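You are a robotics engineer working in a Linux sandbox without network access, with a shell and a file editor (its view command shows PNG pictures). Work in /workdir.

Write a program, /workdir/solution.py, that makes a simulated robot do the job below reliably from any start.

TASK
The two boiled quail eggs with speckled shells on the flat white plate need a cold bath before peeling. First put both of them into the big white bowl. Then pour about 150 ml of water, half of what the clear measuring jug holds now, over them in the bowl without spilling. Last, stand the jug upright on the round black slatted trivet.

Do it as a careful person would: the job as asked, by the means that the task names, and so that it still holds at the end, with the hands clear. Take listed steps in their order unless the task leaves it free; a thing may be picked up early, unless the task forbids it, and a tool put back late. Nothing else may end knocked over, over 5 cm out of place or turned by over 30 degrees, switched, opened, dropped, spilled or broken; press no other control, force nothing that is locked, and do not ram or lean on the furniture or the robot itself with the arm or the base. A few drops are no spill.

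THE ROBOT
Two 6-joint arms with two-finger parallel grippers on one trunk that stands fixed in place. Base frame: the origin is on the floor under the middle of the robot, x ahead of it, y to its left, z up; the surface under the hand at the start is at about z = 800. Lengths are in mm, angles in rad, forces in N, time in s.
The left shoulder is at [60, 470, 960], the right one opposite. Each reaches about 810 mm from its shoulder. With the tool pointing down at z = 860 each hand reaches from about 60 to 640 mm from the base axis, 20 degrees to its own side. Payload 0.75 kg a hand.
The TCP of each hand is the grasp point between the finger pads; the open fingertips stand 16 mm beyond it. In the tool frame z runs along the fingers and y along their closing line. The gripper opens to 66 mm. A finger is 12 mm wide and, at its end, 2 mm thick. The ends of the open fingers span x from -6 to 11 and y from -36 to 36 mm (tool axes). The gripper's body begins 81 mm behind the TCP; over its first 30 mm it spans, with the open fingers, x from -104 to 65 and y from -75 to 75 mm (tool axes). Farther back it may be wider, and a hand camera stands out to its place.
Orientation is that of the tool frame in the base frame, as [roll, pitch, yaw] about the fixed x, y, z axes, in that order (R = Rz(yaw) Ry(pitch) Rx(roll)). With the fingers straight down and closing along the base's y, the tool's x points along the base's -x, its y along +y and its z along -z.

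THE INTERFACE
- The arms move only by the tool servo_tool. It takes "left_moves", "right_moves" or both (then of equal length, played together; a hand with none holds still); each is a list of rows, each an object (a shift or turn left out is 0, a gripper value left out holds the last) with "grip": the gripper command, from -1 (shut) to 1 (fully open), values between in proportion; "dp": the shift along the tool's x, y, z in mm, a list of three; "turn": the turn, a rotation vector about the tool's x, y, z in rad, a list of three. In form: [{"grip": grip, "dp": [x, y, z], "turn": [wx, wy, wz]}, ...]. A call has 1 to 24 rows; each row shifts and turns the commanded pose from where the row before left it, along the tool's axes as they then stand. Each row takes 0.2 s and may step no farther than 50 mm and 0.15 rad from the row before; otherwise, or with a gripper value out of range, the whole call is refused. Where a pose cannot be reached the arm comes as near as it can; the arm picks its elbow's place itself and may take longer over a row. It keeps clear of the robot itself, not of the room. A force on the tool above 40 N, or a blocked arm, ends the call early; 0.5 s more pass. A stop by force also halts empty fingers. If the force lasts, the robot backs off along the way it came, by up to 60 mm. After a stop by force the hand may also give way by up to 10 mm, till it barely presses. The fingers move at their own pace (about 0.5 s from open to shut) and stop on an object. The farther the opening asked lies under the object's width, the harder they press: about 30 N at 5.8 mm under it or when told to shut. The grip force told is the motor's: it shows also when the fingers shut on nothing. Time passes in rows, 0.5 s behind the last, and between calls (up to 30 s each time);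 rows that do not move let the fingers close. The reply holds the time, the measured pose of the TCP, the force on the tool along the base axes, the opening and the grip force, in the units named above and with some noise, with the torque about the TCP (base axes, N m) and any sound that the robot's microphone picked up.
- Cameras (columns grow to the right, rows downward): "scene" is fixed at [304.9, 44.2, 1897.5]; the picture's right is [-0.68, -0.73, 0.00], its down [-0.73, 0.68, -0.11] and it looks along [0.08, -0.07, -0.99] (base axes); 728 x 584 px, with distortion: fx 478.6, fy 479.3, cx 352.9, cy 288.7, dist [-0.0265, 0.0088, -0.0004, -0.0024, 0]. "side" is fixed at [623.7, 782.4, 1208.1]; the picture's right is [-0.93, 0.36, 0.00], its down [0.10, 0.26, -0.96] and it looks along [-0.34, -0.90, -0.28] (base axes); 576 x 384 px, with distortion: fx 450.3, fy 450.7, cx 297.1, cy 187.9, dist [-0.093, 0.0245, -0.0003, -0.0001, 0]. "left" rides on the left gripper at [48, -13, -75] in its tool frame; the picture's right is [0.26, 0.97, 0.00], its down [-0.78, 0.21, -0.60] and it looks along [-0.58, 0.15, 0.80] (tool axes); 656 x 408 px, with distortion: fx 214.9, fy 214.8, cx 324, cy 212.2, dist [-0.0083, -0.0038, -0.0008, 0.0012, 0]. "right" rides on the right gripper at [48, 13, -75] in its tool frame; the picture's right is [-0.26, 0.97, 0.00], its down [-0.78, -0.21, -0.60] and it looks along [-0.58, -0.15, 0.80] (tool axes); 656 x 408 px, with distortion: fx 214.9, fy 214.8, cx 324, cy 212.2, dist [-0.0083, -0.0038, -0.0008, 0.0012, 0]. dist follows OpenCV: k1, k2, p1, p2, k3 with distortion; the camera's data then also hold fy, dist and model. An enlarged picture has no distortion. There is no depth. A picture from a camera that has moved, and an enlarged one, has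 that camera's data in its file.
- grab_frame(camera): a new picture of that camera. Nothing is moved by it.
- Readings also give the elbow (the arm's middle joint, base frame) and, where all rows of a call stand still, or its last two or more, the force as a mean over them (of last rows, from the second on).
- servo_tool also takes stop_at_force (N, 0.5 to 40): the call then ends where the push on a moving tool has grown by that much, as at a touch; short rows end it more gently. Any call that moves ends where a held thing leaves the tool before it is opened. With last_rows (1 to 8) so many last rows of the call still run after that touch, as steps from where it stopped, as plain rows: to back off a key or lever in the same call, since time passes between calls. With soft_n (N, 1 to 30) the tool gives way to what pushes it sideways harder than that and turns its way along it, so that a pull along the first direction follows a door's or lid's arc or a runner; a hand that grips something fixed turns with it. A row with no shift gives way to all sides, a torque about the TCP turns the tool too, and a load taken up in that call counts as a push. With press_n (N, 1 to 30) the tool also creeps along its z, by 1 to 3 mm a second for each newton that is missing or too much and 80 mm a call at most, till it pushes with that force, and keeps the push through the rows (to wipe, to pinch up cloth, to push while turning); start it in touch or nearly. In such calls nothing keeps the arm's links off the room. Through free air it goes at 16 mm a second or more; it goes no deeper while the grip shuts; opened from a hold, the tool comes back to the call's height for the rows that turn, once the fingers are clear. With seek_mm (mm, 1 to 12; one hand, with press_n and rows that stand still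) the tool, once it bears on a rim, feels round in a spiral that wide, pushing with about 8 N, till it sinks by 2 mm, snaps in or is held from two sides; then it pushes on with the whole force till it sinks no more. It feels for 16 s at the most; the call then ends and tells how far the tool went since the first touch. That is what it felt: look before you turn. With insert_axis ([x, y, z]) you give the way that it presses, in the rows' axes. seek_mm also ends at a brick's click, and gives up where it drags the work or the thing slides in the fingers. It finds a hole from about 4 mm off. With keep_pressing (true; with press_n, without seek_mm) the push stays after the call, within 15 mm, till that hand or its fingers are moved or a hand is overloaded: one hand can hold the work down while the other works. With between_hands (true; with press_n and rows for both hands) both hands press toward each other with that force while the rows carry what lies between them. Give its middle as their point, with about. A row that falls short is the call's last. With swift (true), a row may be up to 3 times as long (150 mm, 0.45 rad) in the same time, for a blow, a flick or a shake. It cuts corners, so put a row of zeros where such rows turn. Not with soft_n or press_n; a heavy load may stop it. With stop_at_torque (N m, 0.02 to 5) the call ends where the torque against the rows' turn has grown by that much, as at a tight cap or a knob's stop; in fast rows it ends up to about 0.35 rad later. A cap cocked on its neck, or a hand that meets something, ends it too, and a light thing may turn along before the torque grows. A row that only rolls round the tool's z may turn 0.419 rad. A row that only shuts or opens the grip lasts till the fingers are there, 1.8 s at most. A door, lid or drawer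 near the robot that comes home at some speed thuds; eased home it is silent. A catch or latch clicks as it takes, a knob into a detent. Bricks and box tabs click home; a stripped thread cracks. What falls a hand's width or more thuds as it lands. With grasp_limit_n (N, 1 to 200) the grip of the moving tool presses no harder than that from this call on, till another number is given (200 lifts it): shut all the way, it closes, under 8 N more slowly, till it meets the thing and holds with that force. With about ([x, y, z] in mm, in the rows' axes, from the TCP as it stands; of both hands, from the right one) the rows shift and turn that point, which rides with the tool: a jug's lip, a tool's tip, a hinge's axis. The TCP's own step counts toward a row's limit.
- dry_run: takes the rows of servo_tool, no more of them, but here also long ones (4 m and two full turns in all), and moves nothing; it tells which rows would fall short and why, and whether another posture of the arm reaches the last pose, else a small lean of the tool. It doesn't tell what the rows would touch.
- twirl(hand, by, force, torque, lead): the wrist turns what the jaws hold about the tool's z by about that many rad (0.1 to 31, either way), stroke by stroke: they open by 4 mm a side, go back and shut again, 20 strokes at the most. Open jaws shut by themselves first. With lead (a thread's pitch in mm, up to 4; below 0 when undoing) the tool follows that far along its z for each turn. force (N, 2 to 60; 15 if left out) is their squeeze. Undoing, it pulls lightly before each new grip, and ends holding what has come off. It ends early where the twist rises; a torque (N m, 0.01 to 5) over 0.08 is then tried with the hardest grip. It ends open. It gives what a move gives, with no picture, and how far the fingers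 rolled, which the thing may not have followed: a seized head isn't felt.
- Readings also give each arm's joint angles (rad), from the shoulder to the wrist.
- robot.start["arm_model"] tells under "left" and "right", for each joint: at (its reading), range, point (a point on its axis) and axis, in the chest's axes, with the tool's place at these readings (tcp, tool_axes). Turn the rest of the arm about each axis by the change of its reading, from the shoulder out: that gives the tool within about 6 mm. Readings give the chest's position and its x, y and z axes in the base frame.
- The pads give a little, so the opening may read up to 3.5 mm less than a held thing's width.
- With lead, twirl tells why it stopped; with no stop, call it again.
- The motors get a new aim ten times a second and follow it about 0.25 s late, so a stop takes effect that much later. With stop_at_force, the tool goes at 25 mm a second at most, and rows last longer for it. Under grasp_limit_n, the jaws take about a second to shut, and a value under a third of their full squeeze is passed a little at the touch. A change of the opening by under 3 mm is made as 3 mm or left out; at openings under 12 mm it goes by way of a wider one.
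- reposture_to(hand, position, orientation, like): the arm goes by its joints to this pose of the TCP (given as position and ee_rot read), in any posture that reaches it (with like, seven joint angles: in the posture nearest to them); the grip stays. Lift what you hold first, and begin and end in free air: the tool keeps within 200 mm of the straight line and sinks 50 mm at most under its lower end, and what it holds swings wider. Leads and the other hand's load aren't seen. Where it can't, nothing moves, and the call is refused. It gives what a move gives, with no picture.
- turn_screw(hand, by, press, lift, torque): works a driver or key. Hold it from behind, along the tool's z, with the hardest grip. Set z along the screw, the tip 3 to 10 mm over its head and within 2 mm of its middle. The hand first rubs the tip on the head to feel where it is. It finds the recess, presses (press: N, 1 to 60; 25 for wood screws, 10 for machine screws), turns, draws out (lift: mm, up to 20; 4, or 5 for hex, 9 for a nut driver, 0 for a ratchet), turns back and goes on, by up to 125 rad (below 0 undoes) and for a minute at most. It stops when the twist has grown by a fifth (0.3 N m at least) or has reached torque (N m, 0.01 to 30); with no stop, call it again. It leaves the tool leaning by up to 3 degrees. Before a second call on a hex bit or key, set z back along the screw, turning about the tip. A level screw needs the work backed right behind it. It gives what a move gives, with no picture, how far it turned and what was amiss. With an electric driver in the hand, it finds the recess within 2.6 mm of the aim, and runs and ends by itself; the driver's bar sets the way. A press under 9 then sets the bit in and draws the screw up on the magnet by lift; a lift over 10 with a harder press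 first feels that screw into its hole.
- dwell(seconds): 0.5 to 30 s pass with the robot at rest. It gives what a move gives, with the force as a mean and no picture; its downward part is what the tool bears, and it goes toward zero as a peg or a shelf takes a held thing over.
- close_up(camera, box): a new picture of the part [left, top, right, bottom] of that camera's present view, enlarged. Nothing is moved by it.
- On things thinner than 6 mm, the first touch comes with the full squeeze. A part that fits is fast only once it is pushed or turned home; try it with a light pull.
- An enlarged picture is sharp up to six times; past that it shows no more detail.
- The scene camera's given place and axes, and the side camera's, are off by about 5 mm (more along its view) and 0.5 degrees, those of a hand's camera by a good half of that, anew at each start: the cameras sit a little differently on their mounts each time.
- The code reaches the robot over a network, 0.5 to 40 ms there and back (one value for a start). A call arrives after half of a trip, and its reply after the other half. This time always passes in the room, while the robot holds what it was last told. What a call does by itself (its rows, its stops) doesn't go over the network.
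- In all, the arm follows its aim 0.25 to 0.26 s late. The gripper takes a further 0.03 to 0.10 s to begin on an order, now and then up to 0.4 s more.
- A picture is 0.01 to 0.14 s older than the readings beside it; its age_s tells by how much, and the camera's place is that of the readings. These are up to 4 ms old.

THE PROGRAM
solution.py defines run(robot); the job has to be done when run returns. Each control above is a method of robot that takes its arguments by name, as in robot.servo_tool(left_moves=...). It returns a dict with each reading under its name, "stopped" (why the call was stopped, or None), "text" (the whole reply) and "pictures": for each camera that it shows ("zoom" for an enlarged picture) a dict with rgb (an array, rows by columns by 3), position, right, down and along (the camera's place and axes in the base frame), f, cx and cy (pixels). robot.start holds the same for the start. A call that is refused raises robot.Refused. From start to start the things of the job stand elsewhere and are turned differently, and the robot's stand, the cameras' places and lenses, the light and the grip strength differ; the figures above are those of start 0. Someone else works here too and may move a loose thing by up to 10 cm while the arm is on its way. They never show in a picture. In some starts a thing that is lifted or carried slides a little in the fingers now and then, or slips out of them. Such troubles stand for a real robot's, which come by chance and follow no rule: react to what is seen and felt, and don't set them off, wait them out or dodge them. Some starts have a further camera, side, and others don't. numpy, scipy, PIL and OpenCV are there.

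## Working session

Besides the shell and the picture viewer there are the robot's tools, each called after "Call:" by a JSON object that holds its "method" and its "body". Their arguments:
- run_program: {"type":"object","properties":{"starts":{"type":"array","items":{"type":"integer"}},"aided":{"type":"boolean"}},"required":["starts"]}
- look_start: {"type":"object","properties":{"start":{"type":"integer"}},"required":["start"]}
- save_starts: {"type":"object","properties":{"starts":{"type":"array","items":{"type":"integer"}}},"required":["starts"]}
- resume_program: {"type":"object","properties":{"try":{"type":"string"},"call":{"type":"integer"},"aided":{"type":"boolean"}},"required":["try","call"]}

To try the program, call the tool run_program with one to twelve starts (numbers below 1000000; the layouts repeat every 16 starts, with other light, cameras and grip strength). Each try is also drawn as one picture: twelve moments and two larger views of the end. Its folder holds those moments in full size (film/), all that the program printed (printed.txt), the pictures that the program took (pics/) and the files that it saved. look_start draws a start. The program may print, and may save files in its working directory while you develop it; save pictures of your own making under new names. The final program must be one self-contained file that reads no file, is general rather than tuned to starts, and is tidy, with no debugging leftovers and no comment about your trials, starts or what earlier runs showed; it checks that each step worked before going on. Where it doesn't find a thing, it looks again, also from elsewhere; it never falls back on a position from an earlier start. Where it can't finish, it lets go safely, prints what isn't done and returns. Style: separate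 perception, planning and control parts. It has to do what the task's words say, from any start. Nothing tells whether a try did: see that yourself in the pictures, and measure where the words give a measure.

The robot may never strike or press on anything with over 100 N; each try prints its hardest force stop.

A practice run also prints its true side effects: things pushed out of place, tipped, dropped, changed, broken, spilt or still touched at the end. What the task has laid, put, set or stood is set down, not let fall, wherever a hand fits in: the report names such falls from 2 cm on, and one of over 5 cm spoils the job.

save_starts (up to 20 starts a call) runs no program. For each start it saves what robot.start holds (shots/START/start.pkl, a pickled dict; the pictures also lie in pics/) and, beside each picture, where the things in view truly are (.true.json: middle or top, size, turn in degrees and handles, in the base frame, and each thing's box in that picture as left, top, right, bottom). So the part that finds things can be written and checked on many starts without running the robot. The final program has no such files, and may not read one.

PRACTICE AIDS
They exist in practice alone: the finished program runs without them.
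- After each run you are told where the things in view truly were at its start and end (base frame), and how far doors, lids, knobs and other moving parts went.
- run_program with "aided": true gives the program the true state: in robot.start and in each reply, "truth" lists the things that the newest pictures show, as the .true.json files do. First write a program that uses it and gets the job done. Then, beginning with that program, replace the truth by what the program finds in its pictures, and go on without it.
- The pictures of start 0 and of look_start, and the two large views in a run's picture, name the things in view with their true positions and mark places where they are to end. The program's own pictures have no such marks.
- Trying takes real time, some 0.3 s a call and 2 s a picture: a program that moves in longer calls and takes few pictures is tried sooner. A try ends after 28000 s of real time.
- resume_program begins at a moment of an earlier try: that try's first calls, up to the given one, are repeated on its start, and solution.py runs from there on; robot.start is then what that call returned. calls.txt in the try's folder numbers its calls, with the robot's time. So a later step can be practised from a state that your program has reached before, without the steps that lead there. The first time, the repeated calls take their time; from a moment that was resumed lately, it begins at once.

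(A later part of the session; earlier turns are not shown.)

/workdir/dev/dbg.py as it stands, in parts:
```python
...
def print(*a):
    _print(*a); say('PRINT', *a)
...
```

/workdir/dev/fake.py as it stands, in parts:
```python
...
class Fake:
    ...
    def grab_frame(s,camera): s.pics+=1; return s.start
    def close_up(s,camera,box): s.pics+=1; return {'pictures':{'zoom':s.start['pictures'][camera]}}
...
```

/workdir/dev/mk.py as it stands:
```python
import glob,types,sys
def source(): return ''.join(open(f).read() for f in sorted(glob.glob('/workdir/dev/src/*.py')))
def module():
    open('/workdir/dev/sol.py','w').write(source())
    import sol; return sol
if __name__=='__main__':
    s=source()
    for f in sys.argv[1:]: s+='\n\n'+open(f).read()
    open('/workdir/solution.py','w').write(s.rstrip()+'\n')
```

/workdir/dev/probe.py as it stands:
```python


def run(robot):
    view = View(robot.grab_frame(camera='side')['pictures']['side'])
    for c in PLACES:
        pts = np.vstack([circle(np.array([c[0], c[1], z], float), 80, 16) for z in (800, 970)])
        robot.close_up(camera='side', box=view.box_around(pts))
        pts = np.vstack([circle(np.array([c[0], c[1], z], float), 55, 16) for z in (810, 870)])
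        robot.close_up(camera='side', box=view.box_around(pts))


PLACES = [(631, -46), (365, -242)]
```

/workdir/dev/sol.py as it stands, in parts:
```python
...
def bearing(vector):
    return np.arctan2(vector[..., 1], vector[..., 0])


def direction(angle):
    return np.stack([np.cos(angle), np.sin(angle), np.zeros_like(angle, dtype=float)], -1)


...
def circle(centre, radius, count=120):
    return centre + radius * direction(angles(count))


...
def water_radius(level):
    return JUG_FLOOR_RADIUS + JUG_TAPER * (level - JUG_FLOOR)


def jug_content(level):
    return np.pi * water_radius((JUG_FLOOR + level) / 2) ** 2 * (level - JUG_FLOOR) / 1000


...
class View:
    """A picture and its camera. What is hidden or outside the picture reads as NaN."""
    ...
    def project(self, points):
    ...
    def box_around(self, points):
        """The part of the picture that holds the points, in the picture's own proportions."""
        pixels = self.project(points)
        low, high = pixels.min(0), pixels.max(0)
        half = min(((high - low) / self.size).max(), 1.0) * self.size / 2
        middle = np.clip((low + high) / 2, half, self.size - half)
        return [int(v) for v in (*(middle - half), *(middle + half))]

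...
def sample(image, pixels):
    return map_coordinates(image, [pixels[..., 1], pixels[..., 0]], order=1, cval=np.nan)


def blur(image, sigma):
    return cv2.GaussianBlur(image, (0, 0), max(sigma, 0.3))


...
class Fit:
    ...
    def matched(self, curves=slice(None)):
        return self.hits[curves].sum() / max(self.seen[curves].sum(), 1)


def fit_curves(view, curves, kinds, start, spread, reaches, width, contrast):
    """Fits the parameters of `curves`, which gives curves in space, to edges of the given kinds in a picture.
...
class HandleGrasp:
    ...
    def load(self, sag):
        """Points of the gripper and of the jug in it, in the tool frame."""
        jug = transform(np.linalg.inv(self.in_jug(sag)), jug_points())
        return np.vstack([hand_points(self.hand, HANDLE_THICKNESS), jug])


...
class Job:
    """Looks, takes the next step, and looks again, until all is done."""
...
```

View /workdir/dev/m.png

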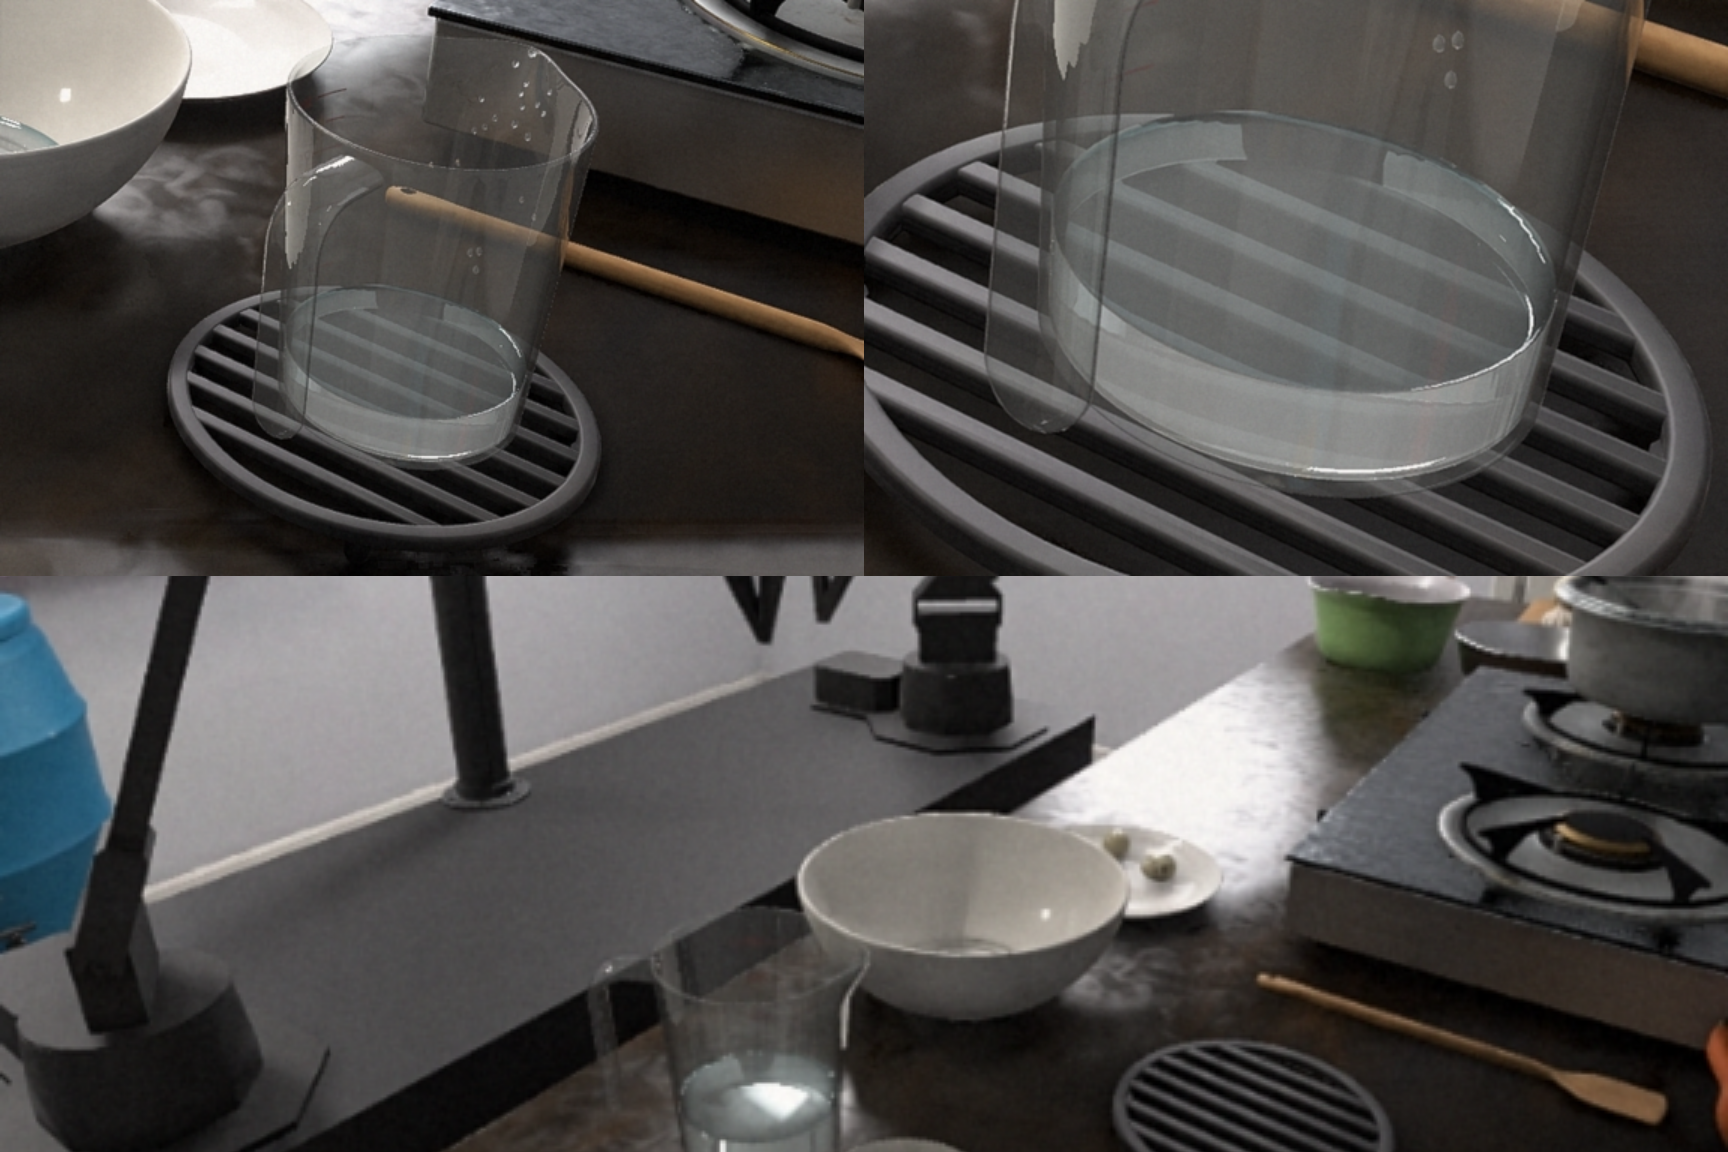

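```bash
cd /workdir/dev; python - <<'E'
import json,numpy as np,cv2,mk
from PIL import Image
S=mk.module()
def view(p):
    j=json.load(open(p[:-4]+'.json')); j['rgb']=np.array(Image.open(p).convert('RGB')); return S.View(j)
def level(v,foot,name):
    b=S.bearing(v.eye-foot); tone=S.blur(v.tone,0.8)
    zs=np.arange(-15,70,0.25); ways=S.direction(b+np.linspace(-0.1,0.5,15))
    pts=foot+S.water_radius(zs)[:,None,None]*ways+zs[:,None,None]*S.UP
    prof=np.nanmedian(S.sample(tone,v.project(pts)),axis=1)
    print(name); print(' '.join(f'{z:.1f}:{p:.2f}' for z,p in list(zip(zs,prof))[::2]))
yaw=np.radians(-101+180)
v=view('/workdir/runs/056_start527/pics/209_zoom.png')
foot=np.array([631,-46,818.])+14*S.direction(np.radians(79))
level(v,foot,'end')
img=cv2.resize(cv2.cvtColor(v.rgb.astype(np.uint8),cv2.COLOR_RGB2BGR),None,fx=2.5,fy=2.5,interpolation=cv2.INTER_CUBIC)
fit=S.fit_curves(v,lambda x:[(foot+x[:3]+S.water_radius(l)*S.direction(S.bearing(v.eye-foot)+t)+l*S.UP) for l,t in ((4,np.linspace(-1.2,1.2,40)),(x[3],np.linspace(1.2,-1.2,40)),(x[3],np.pi+np.linspace(-1.3,1.3,40)))],['drop']*3,(0,0,0,24),(10,10,10,6),(9,6,3,2,1.5),0.5,0.04)
print(fit.values,fit.matched(),S.jug_content(fit.values[3]))
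for l in (4,fit.values[3]):
    for p in v.project(S.circle(foot+fit.values[:3]+l*S.UP,S.water_radius(l),60)): cv2.circle(img,tuple(int(q) for q in (p+0.5)*2.5),2,(0,0,255),-1)
cv2.imwrite('m.png',img)
E
```

```text
end
-15.0:3.85 -14.5:3.86 -14.0:3.87 -13.5:3.86 -13.0:3.85 -12.5:3.90 -12.0:3.92 -11.5:3.99 -11.0:3.99 -10.5:4.12 -10.0:4.08 -9.5:4.29 -9.0:4.30 -8.5:4.46 -8.0:3.98 -7.5:3.84 -7.0:3.86 -6.5:3.84 -6.0:3.83 -5.5:3.81 -5.0:3.81 -4.5:3.81 -4.0:3.85 -3.5:4.11 -3.0:4.30 -2.5:4.34 -2.0:4.38 -1.5:4.38 -1.0:4.37 -0.5:4.37 0.0:4.50 0.5:4.66 1.0:4.75 1.5:4.90 2.0:4.95 2.5:5.04 3.0:5.13 3.5:5.14 4.0:5.15 4.5:5.07 5.0:5.06 5.5:5.06 6.0:5.06 6.5:5.06 7.0:5.05 7.5:5.04 8.0:5.02 8.5:5.01 9.0:5.01 9.5:5.01 10.0:5.00 10.5:5.00 11.0:5.00 11.5:5.00 12.0:5.00 12.5:5.00 13.0:5.00 13.5:5.00 14.0:5.00 14.5:5.00 15.0:5.00 15.5:5.01 16.0:5.01 16.5:5.01 17.0:5.01 17.5:5.02 18.0:5.02 18.5:5.04 19.0:5.05 19.5:5.05 20.0:5.05 20.5:5.06 21.0:5.04 21.5:5.02 22.0:5.02 22.5:4.99 23.0:4.88 23.5:4.76 24.0:4.71 24.5:4.68 25.0:4.68 25.5:4.68 26.0:4.69 26.5:4.68 27.0:4.69 27.5:4.68 28.0:4.69 28.5:4.69 29.0:4.70 29.5:4.70 30.0:4.70 30.5:4.71 31.0:4.70 31.5:4.71 32.0:4.70 32.5:4.72 33.0:4.72 33.5:4.74 34.0:4.70 34.5:4.69 35.0:4.69 35.5:4.68 36.0:4.70 36.5:4.69 37.0:4.69 37.5:4.70 38.0:4.69 38.5:4.69 39.0:4.70 39.5:4.70 40.0:4.70 40.5:4.70 41.0:4.70 41.5:4.71 42.0:4.71 42.5:4.71 43.0:4.70 43.5:4.71 44.0:4.72 44.5:4.71 45.0:4.72 45.5:4.72 46.0:4.73 46.5:4.73 47.0:4.74 47.5:4.75 48.0:4.75 48.5:4.71 49.0:4.71 49.5:4.71 50.0:4.70 50.5:4.69 51.0:4.70 51.5:4.70 52.0:4.70 52.5:4.71 53.0:4.72 53.5:4.72 54.0:4.72 54.5:4.72 55.0:4.72 55.5:4.73 56.0:4.73 56.5:4.73 57.0:4.72 57.5:4.73 58.0:4.73 58.5:4.73 59.0:4.74 59.5:4.74 60.0:4.75 60.5:4.76 61.0:4.78 61.5:4.78 62.0:4.72 62.5:4.71 63.0:4.71 63.5:4.71 64.0:4.73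 64.5:4.72 65.0:4.72 65.5:4.72 66.0:4.72 66.5:4.73 67.0:4.73 67.5:4.73 68.0:4.75 68.5:4.75 69.0:4.75 69.5:4.76
[-2.11301766 -9.12347892  2.33640508 25.65924676] 0.6583333333333333 157.12705246939865
```

View /workdir/dev/m.png

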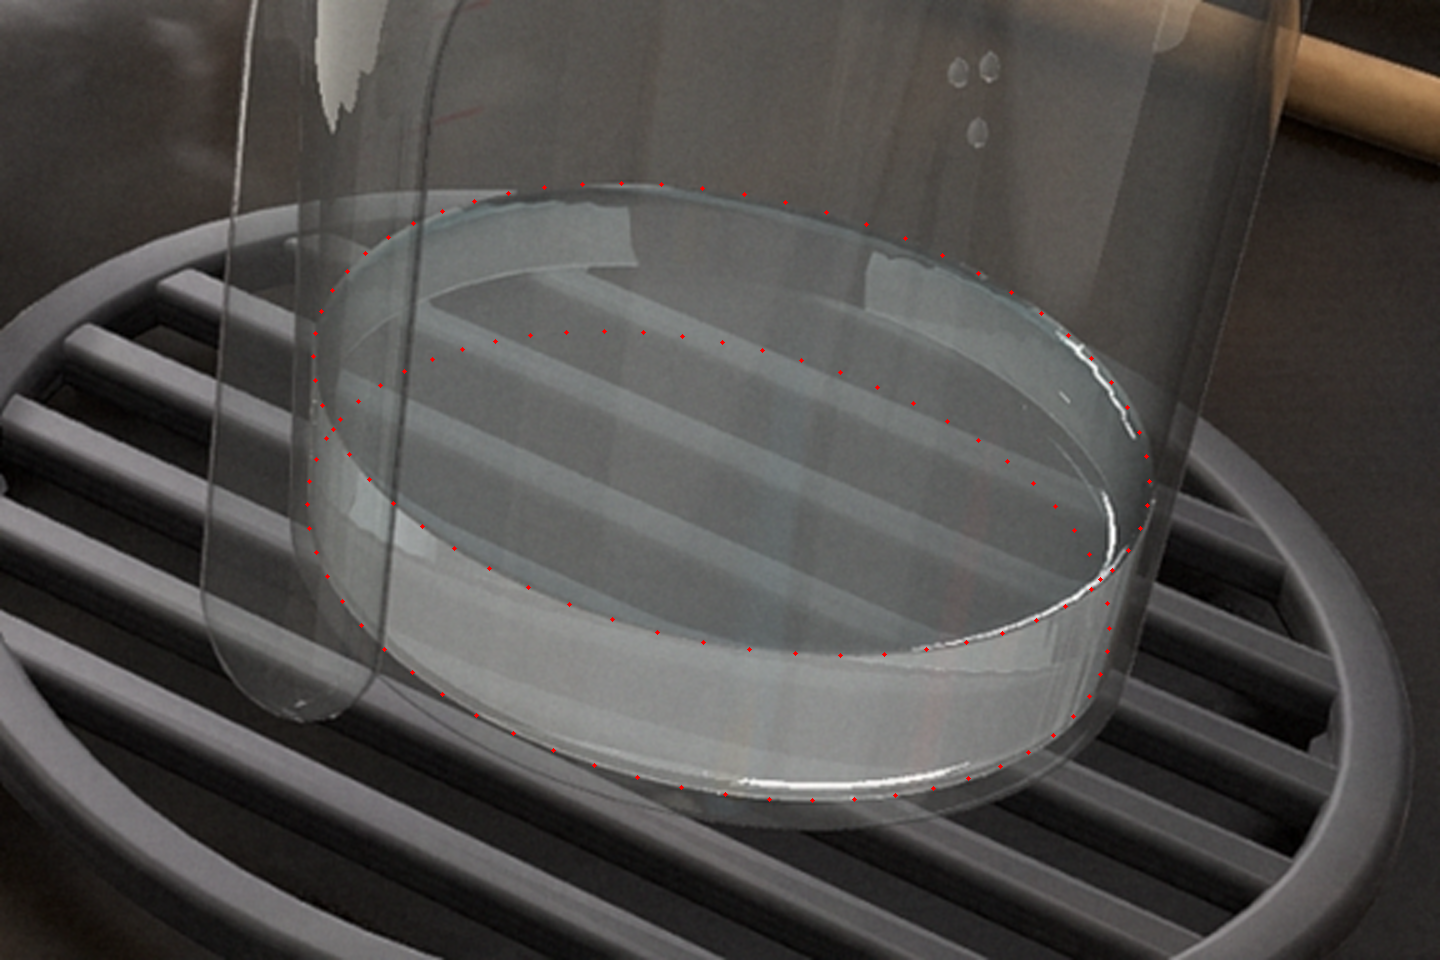

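```bash
cd /workdir/dev; python mk.py probe.py
```

```text
(no output)
```

Call:
{"method": "resume_program", "body": {"try": "055_start527", "call": 1}}

```text
start 527: the program ran to its end; ended at 5 s after 5 calls; force stops 0; side effects: none; picture: runs/057_start527/film.png
truly, at the start (base frame, mm): quail egg middle [415.0, 275.0, 819.0], turned -144.0 degrees; serving bowl middle [370.0, 10.0, 850.0], turned -90.0 degrees; quail egg middle [358.0, 301.0, 819.0], turned 112.0 degrees; measuring jug middle [365.0, -242.0, 872.0], turned -146.0 degrees; trivet middle [628.0, -37.0, 809.0], turned -7.0 degrees; side plate middle [380.0, 250.0, 810.0], turned -90.0 degrees; right burner knob middle [539.0, 382.0, 851.0], turned to 0.0 degrees (shut 0.0, open 160.0); cup of peas middle [530.0, -290.0, 838.0], turned -90.0 degrees
truly, at the end (base frame, mm): quail egg middle [415.0, 275.0, 819.0], turned -144.0 degrees; serving bowl middle [370.0, 10.0, 850.0], turned -90.0 degrees; quail egg middle [358.0, 301.0, 819.0], turned 112.0 degrees; measuring jug middle [365.0, -242.0, 872.0], turned -146.0 degrees; trivet middle [628.0, -37.0, 809.0], turned -7.0 degrees; side plate middle [380.0, 250.0, 810.0], turned -90.0 degrees; cup of peas middle [530.0, -290.0, 838.0], turned -90.0 degrees
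truly, parts that move: right burner knob turns from 0 (shut) to 160 (open) degrees: 0 at the start, 0 to 0 on the way, 0 at the end
```

```bash
cd /workdir; cp dev/final_055.py solution.py; ls runs/057_start527/pics; cd dev; python - <<'E'
import json,glob,numpy as np,cv2,mk
from PIL import Image
S=mk.module()
def view(p):
    j=json.load(open(p[:-4]+'.json')); j['rgb']=np.array(Image.open(p).convert('RGB')); return S.View(j)
v=view(sorted(glob.glob('/workdir/runs/057_start527/pics/*_zoom.png'))[-1])
foot=np.array([365,-242,800.])+14*S.direction(np.radians(34))
img=cv2.resize(cv2.cvtColor(v.rgb.astype(np.uint8),cv2.COLOR_RGB2BGR),None,fx=2.5,fy=2.5,interpolation=cv2.INTER_CUBIC)
fit=S.fit_curves(v,lambda x:[(foot+x[:3]+S.water_radius(l)*S.direction(S.bearing(v.eye-foot)+t)+l*S.UP) for l,t in ((4,np.linspace(-1.2,1.2,40)),(x[3],np.linspace(1.2,-1.2,40)),(x[3],np.pi+np.linspace(-1.3,1.3,40)))],['drop']*3,(0,0,0,44),(10,10,10,6),(9,6,3,2,1.5),0.5,0.04)
print(fit.values,fit.matched(),fit.seen,S.jug_content(fit.values[3]))
for l in (4,fit.values[3]):
    for p in v.project(S.circle(foot+fit.values[:3]+l*S.UP,S.water_radius(l),60)): cv2.circle(img,tuple(int(q) for q in (p+0.5)*2.5),2,(0,0,255),-1)
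cv2.imwrite('m.png',img)
E
```

```text
003_side.json
003_side.png
004_zoom.json
004_zoom.png
005_zoom.json
005_zoom.png
006_zoom.json
006_zoom.png
007_zoom.json
007_zoom.png
[ 3.02404993 -8.7454964   3.13750443 43.99326117] 0.6868686868686869 [19 40 40] 297.370902550806
```

View /workdir/dev/m.png

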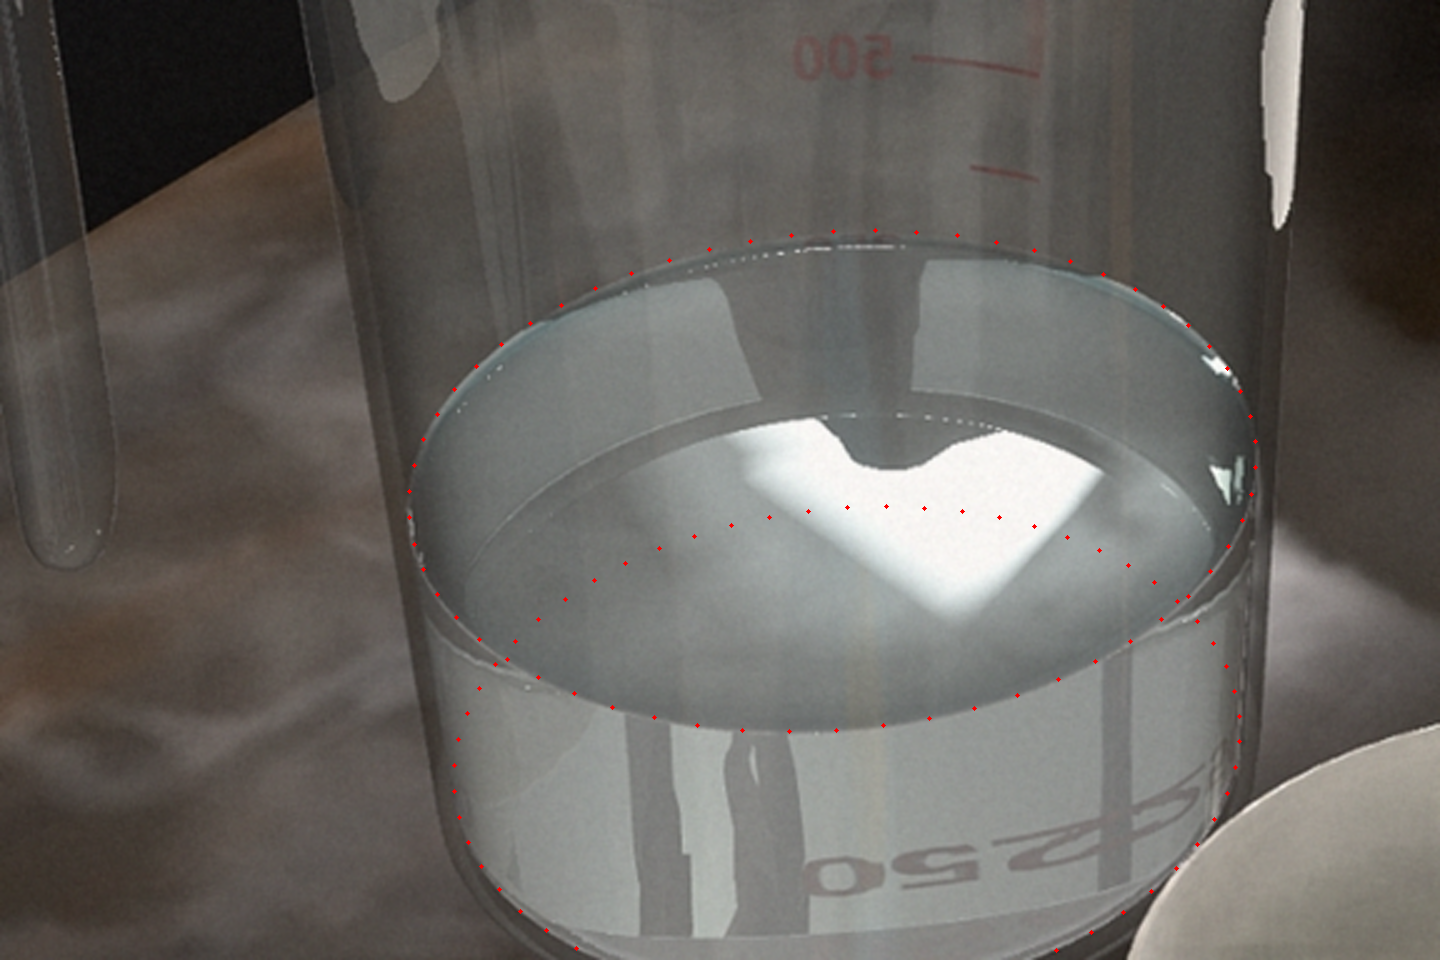

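```bash
cd /workdir; cat > dev/probe.py <<'E'


def run(robot):
    job = Job.__new__(Job)
    view = View(robot.grab_frame(camera='side')['pictures']['side'])
    for c, z0 in PLACES:
        pts = np.vstack([circle(np.array([c[0], c[1], z], float), 62, 16) for z in (z0 - 10, z0 + 62)])
        robot.close_up(camera='side', box=view.box_around(pts))


def foot(x, y, yaw):
    return np.array([x, y]) - 14 * direction(np.radians(yaw))[:2]


PLACES = [(foot(659, -71, 167), 818), (foot(396, -295, 46), 800), (foot(635, -56, 155), 818), (foot(290, -310, -90), 800),
          (foot(687, -192, -124), 818), (foot(334, -424, -19), 800)]
E
cd dev; python mk.py probe.py; python - <<'E'
import cv2,numpy as np
cv2.imwrite('m.png',np.vstack([np.hstack([cv2.imread(f'/workdir/runs/055_start{s}/pics/000_side.png') for s in r]) for r in ((512,513,514),(515,516,518),(519,520,521),(523,524,527))]))
E
```

```text
(no output)
```

View /workdir/dev/m.png

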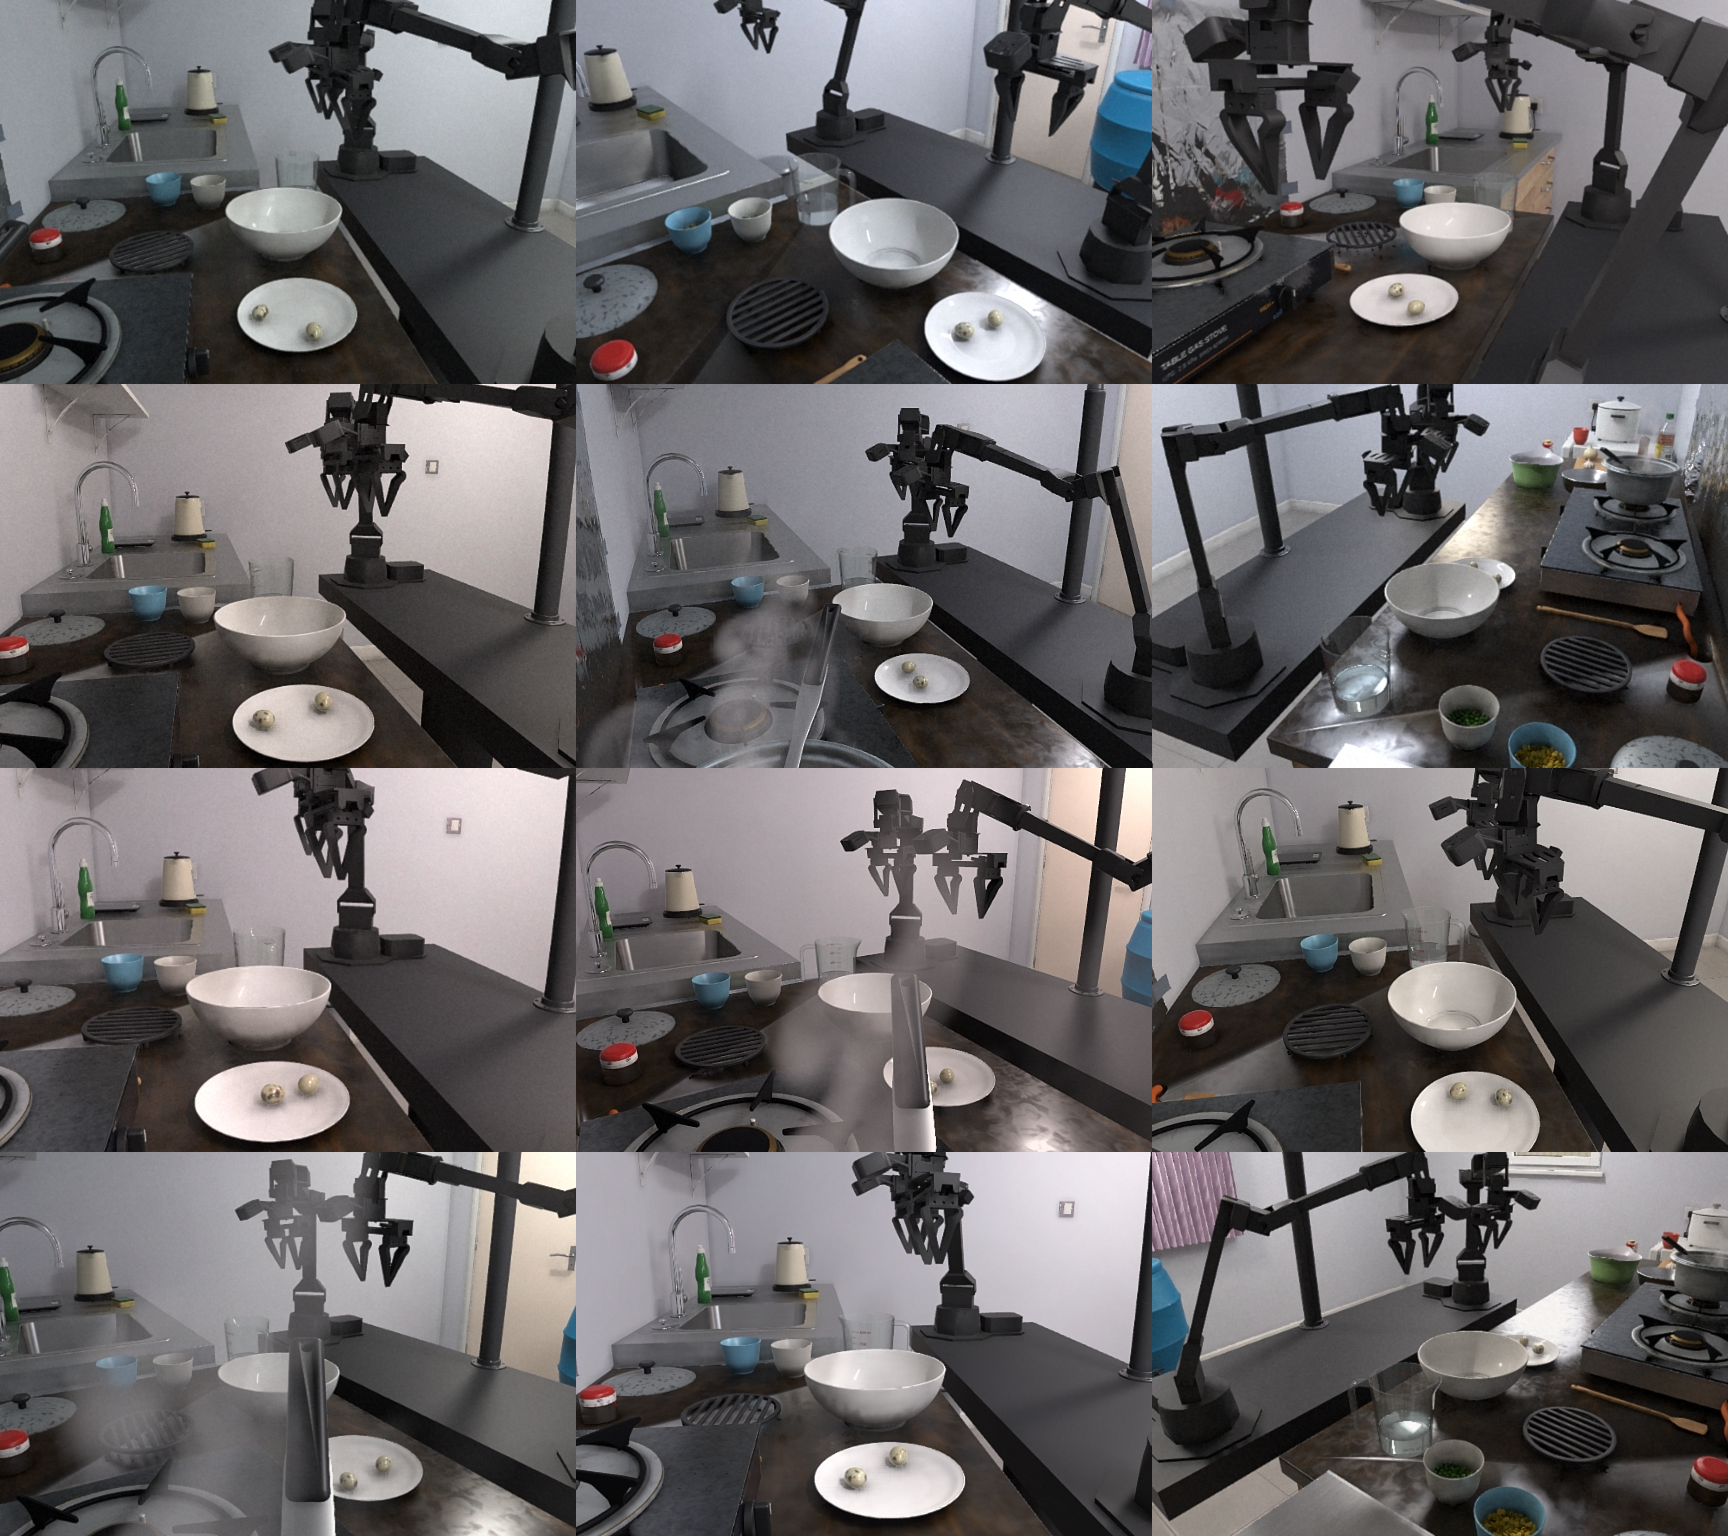

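```bash
cd /workdir; python - <<'E'
s=open('dev/probe.py').read()
s=s[:s.index('PLACES = ')]+"PLACES = [(foot(597, 133, -111), 818), (foot(359, -106, 118), 800), (foot(687, -192, -124), 818), (foot(334, -424, -19), 800)]\n"
open('dev/probe.py','w').write(s)
E
cd dev; python mk.py probe.py
```

```text
(no output)
```

Call:
{"method": "resume_program", "body": {"try": "055_start513", "call": 1}}

```text
start 513: the program ran to its end; ended at 6 s after 5 calls; force stops 0; side effects: none; picture: runs/058_start513/film.png
truly, at the start (base frame, mm): quail egg middle [402.0, 376.0, 819.0], turned -61.0 degrees; serving bowl middle [370.0, 160.0, 850.0], turned -90.0 degrees; quail egg middle [340.0, 392.0, 819.0], turned -142.0 degrees; measuring jug middle [359.0, -106.0, 872.0], turned 118.0 degrees; trivet middle [616.0, 128.0, 809.0], turned -1.0 degrees; side plate middle [380.0, 400.0, 810.0], turned -90.0 degrees; right burner knob middle [539.0, 532.0, 851.0], turned to 0.0 degrees (shut 0.0, open 160.0)
truly, at the end (base frame, mm): quail egg middle [402.0, 376.0, 819.0], turned -61.0 degrees; serving bowl middle [370.0, 160.0, 850.0], turned -90.0 degrees; quail egg middle [340.0, 392.0, 819.0], turned -142.0 degrees; measuring jug middle [359.0, -106.0, 872.0], turned 118.0 degrees; trivet middle [616.0, 128.0, 809.0], turned -1.0 degrees; side plate middle [380.0, 400.0, 810.0], turned -90.0 degrees
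truly, parts that move: right burner knob turns from 0 (shut) to 160 (open) degrees: 0 at the start, 0 to 0 on the way, 0 at the end
```

Call:
{"method": "resume_program", "body": {"try": "055_start513", "call": 237}}

```text
start 513: the program ran to its end; ended at 344 s after 5 calls; force stops 0; side effects: none; picture: runs/059_start513/film.png
truly, at the start (base frame, mm): quail egg middle [402.0, 376.0, 819.0], turned -61.0 degrees; serving bowl middle [370.0, 160.0, 850.0], turned -90.0 degrees; quail egg middle [340.0, 392.0, 819.0], turned -142.0 degrees; measuring jug middle [359.0, -106.0, 872.0], turned 118.0 degrees; trivet middle [616.0, 128.0, 809.0], turned -1.0 degrees; side plate middle [380.0, 400.0, 810.0], turned -90.0 degrees; right burner knob middle [539.0, 532.0, 851.0], turned to 0.0 degrees (shut 0.0, open 160.0)
truly, at the end (base frame, mm): quail egg middle [389.0, 179.0, 821.0], turned 133.0 degrees; serving bowl middle [370.0, 160.0, 850.0], turned -90.0 degrees; quail egg middle [362.0, 142.0, 821.0], turned -49.0 degrees; measuring jug middle [597.0, 133.0, 890.0], turned -111.0 degrees; trivet middle [616.0, 128.0, 809.0], turned -1.0 degrees
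truly, parts that move: right burner knob turns from 0 (shut) to 160 (open) degrees: 0 at the start, 0 to 0 on the way, 0 at the end; dial turns from 0 (shut) to 355 (open) degrees: 0 at the start, 0 to 0 on the way, 0 at the end
```

Call:
{"method": "resume_program", "body": {"try": "055_start518", "call": 1}}

```text
start 518: the program ran to its end; ended at 5 s after 5 calls; force stops 0; side effects: none; picture: runs/060_start518/film.png
truly, at the start (base frame, mm): quail egg middle [434.0, 87.0, 819.0], turned -112.0 degrees; serving bowl middle [370.0, -140.0, 850.0], turned -90.0 degrees; quail egg middle [352.0, 136.0, 819.0], turned -176.0 degrees; measuring jug middle [334.0, -424.0, 872.0], turned -19.0 degrees; trivet middle [694.0, -186.0, 809.0], turned -12.0 degrees; side plate middle [380.0, 100.0, 810.0], turned -90.0 degrees; right burner knob middle [539.0, 232.0, 851.0], turned to 0.0 degrees (shut 0.0, open 160.0); cup of peas middle [530.0, -440.0, 838.0], turned -90.0 degrees
truly, at the end (base frame, mm): quail egg middle [434.0, 87.0, 819.0], turned -112.0 degrees; serving bowl middle [370.0, -140.0, 850.0], turned -90.0 degrees; quail egg middle [352.0, 136.0, 819.0], turned -176.0 degrees; measuring jug middle [334.0, -424.0, 872.0], turned -19.0 degrees; trivet middle [694.0, -186.0, 809.0], turned -12.0 degrees; cup of peas middle [530.0, -440.0, 838.0], turned -90.0 degrees; side plate middle [380.0, 100.0, 810.0], turned -90.0 degrees
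truly, parts that move: right burner knob turns from 0 (shut) to 160 (open) degrees: 0 at the start, 0 to 0 on the way, 0 at the end
```

Call:
{"method": "resume_program", "body": {"try": "055_start518", "call": 172}}

```text
start 518: the program ran to its end; ended at 225 s after 5 calls; force stops 0; side effects: none; picture: runs/061_start518/film.png
truly, at the start (base frame, mm): quail egg middle [434.0, 87.0, 819.0], turned -112.0 degrees; serving bowl middle [370.0, -140.0, 850.0], turned -90.0 degrees; quail egg middle [352.0, 136.0, 819.0], turned -176.0 degrees; measuring jug middle [334.0, -424.0, 872.0], turned -19.0 degrees; trivet middle [694.0, -186.0, 809.0], turned -12.0 degrees; side plate middle [380.0, 100.0, 810.0], turned -90.0 degrees; right burner knob middle [539.0, 232.0, 851.0], turned to 0.0 degrees (shut 0.0, open 160.0); cup of peas middle [530.0, -440.0, 838.0], turned -90.0 degrees
truly, at the end (base frame, mm): quail egg middle [371.0, -122.0, 821.0], turned -95.0 degrees; serving bowl middle [370.0, -140.0, 850.0], turned -90.0 degrees; quail egg middle [381.0, -165.0, 821.0], turned -165.0 degrees; measuring jug middle [687.0, -192.0, 890.0], turned -124.0 degrees; trivet middle [694.0, -186.0, 809.0], turned -12.0 degrees
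truly, parts that move: right burner knob turns from 0 (shut) to 160 (open) degrees: 0 at the start, 0 to 0 on the way, 0 at the end; dial turns from 0 (shut) to 355 (open) degrees: 0 at the start, 0 to 0 on the way, 0 at the end
```

```bash
cd /workdir; cp dev/final_055.py solution.py; cd dev; cat > sidelv.py <<'E'
import json,glob,numpy as np,cv2,mk
from PIL import Image
S=mk.module()
def view(p):
    j=json.load(open(p[:-4]+'.json')); j['rgb']=np.array(Image.open(p).convert('RGB')); return S.View(j)
def one(run,i,x,y,yaw,z,l0):
    v=view(sorted(glob.glob(f'/workdir/runs/{run}_*/pics/*_zoom.png'))[i])
    foot=np.array([x,y,z],float)-14*S.direction(np.radians(yaw))
    img=cv2.resize(cv2.cvtColor(v.rgb.astype(np.uint8),cv2.COLOR_RGB2BGR),None,fx=1.5,fy=1.5,interpolation=cv2.INTER_CUBIC)
    cur=lambda x:[(foot+x[:3]+S.water_radius(l)*S.direction(S.bearing(v.eye-foot)+t)+l*S.UP) for l,t in ((4,np.linspace(-1.2,1.2,40)),(x[3],np.linspace(1.2,-1.2,40)),(x[3],np.pi+np.linspace(-1.3,1.3,40)))]
    fit=max((S.fit_curves(v,cur,['drop']*3,(a,0,b,l0),(10,10,10,6),(6,3,2,1.5),0.5,0.04) for a in (-7,0,7) for b in (-8,-4,0,4,8)),key=lambda f:f.hits.sum())
    print(run,fit.values.round(1),fit.hits,round(S.jug_content(fit.values[3])))
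    for l in (4,fit.values[3]):
        for p in v.project(S.circle(foot+fit.values[:3]+l*S.UP,S.water_radius(l),60)): cv2.circle(img,tuple(int(q) for q in (p+0.5)*1.5),1,(0,0,255),-1)
    return img
a=[one('058',-3,359,-106,118,800,44),one('059',-4,597,133,-111,818,25),one('060',-1,334,-424,-19,800,44),one('061',-2,687,-192,-124,818,25)]
cv2.imwrite('m.png',np.vstack([np.hstack(a[:2]),np.hstack(a[2:])]))
E
python sidelv.py
```

```text
058 [ -9.4 -11.6  -4.1  45. ] [30 33 19] 305
059 [ 1.7 10.9 13.3 25.2] [40 40 23] 154
060 [-6.2  4.8 -7.9 44.3] [26 29 37] 300
061 [ -3.1 -11.7   6.8  25.7] [37 39 18] 157
```

View /workdir/dev/m.png

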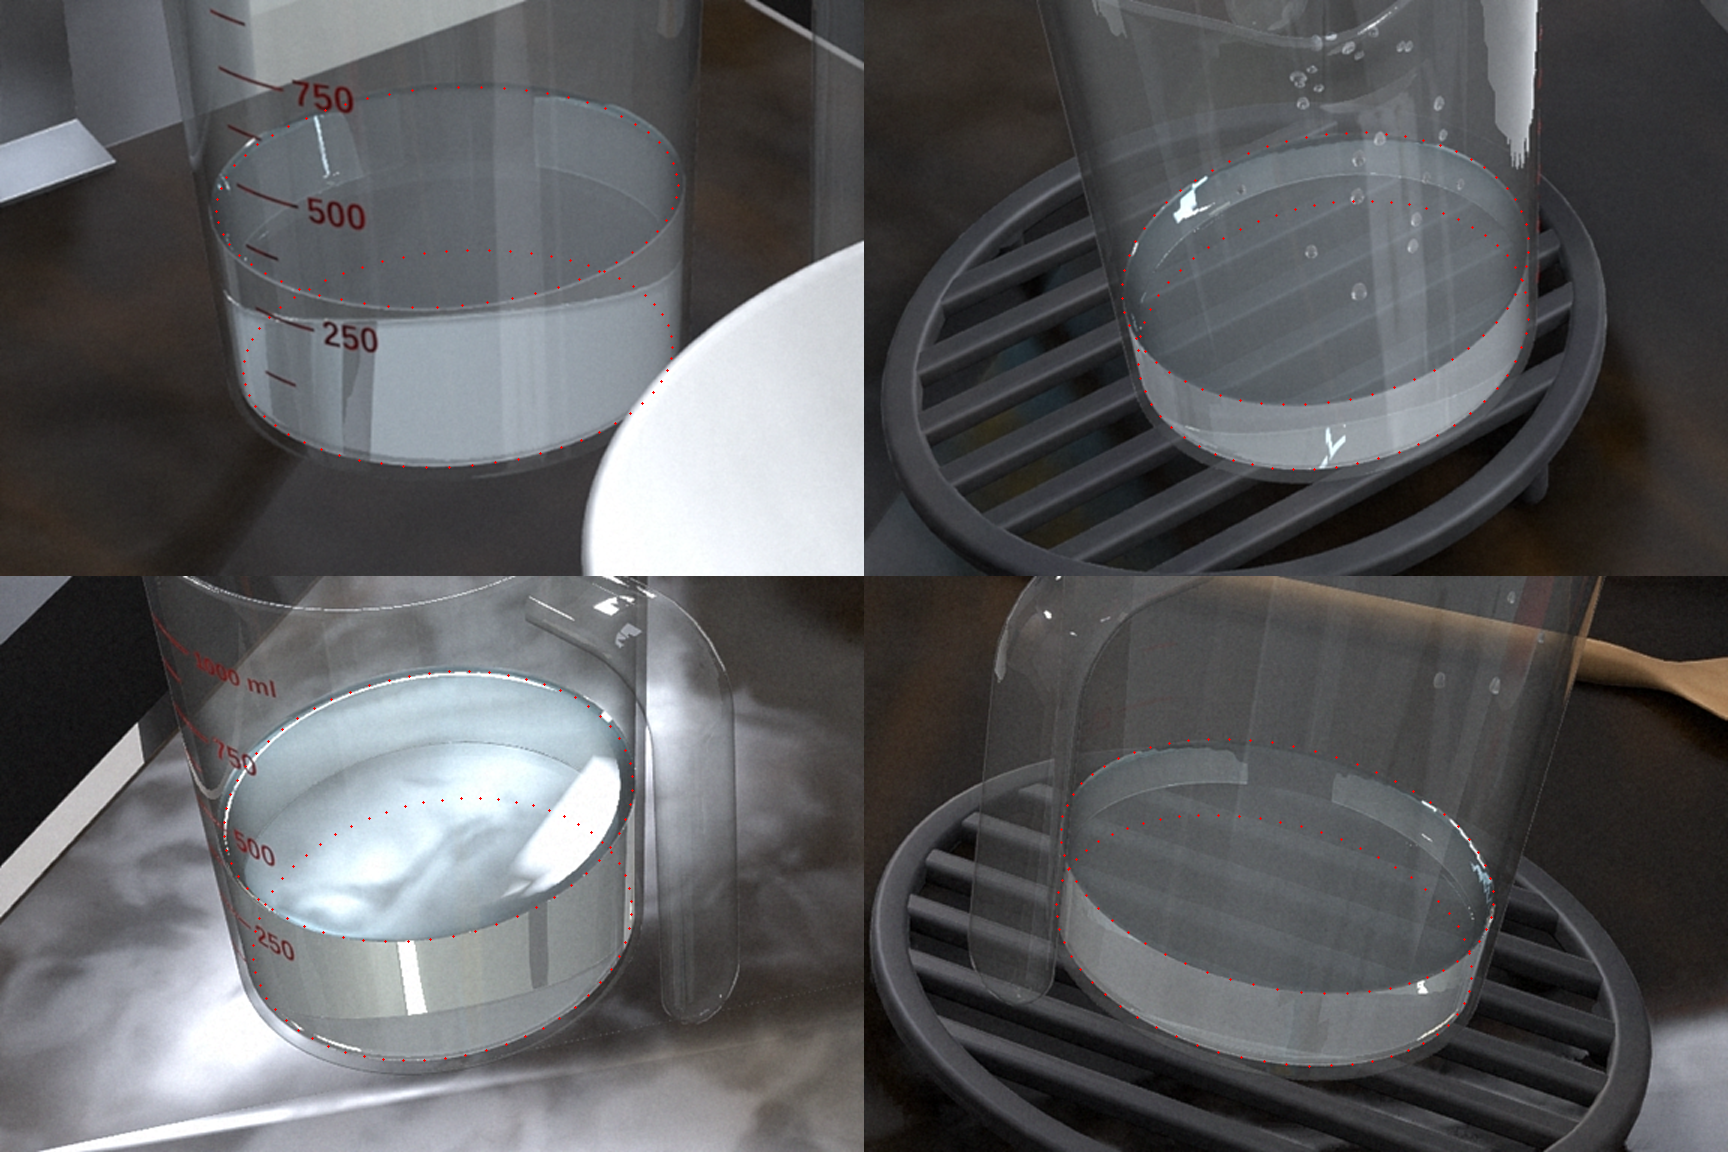

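```bash
cd /workdir; cmp solution.py runs/055_start513/solution.py && echo same; tail -9 solution.py
```

```text
same


def run(robot):
    job = Job(robot)
    job.do()
    if job.undone():
        print(f'Not done: {"; ".join(job.undone())}.')
    else:
        print(f'Done, with about {job.poured:.0f} of {job.content:.0f} ml in the bowl.')
```

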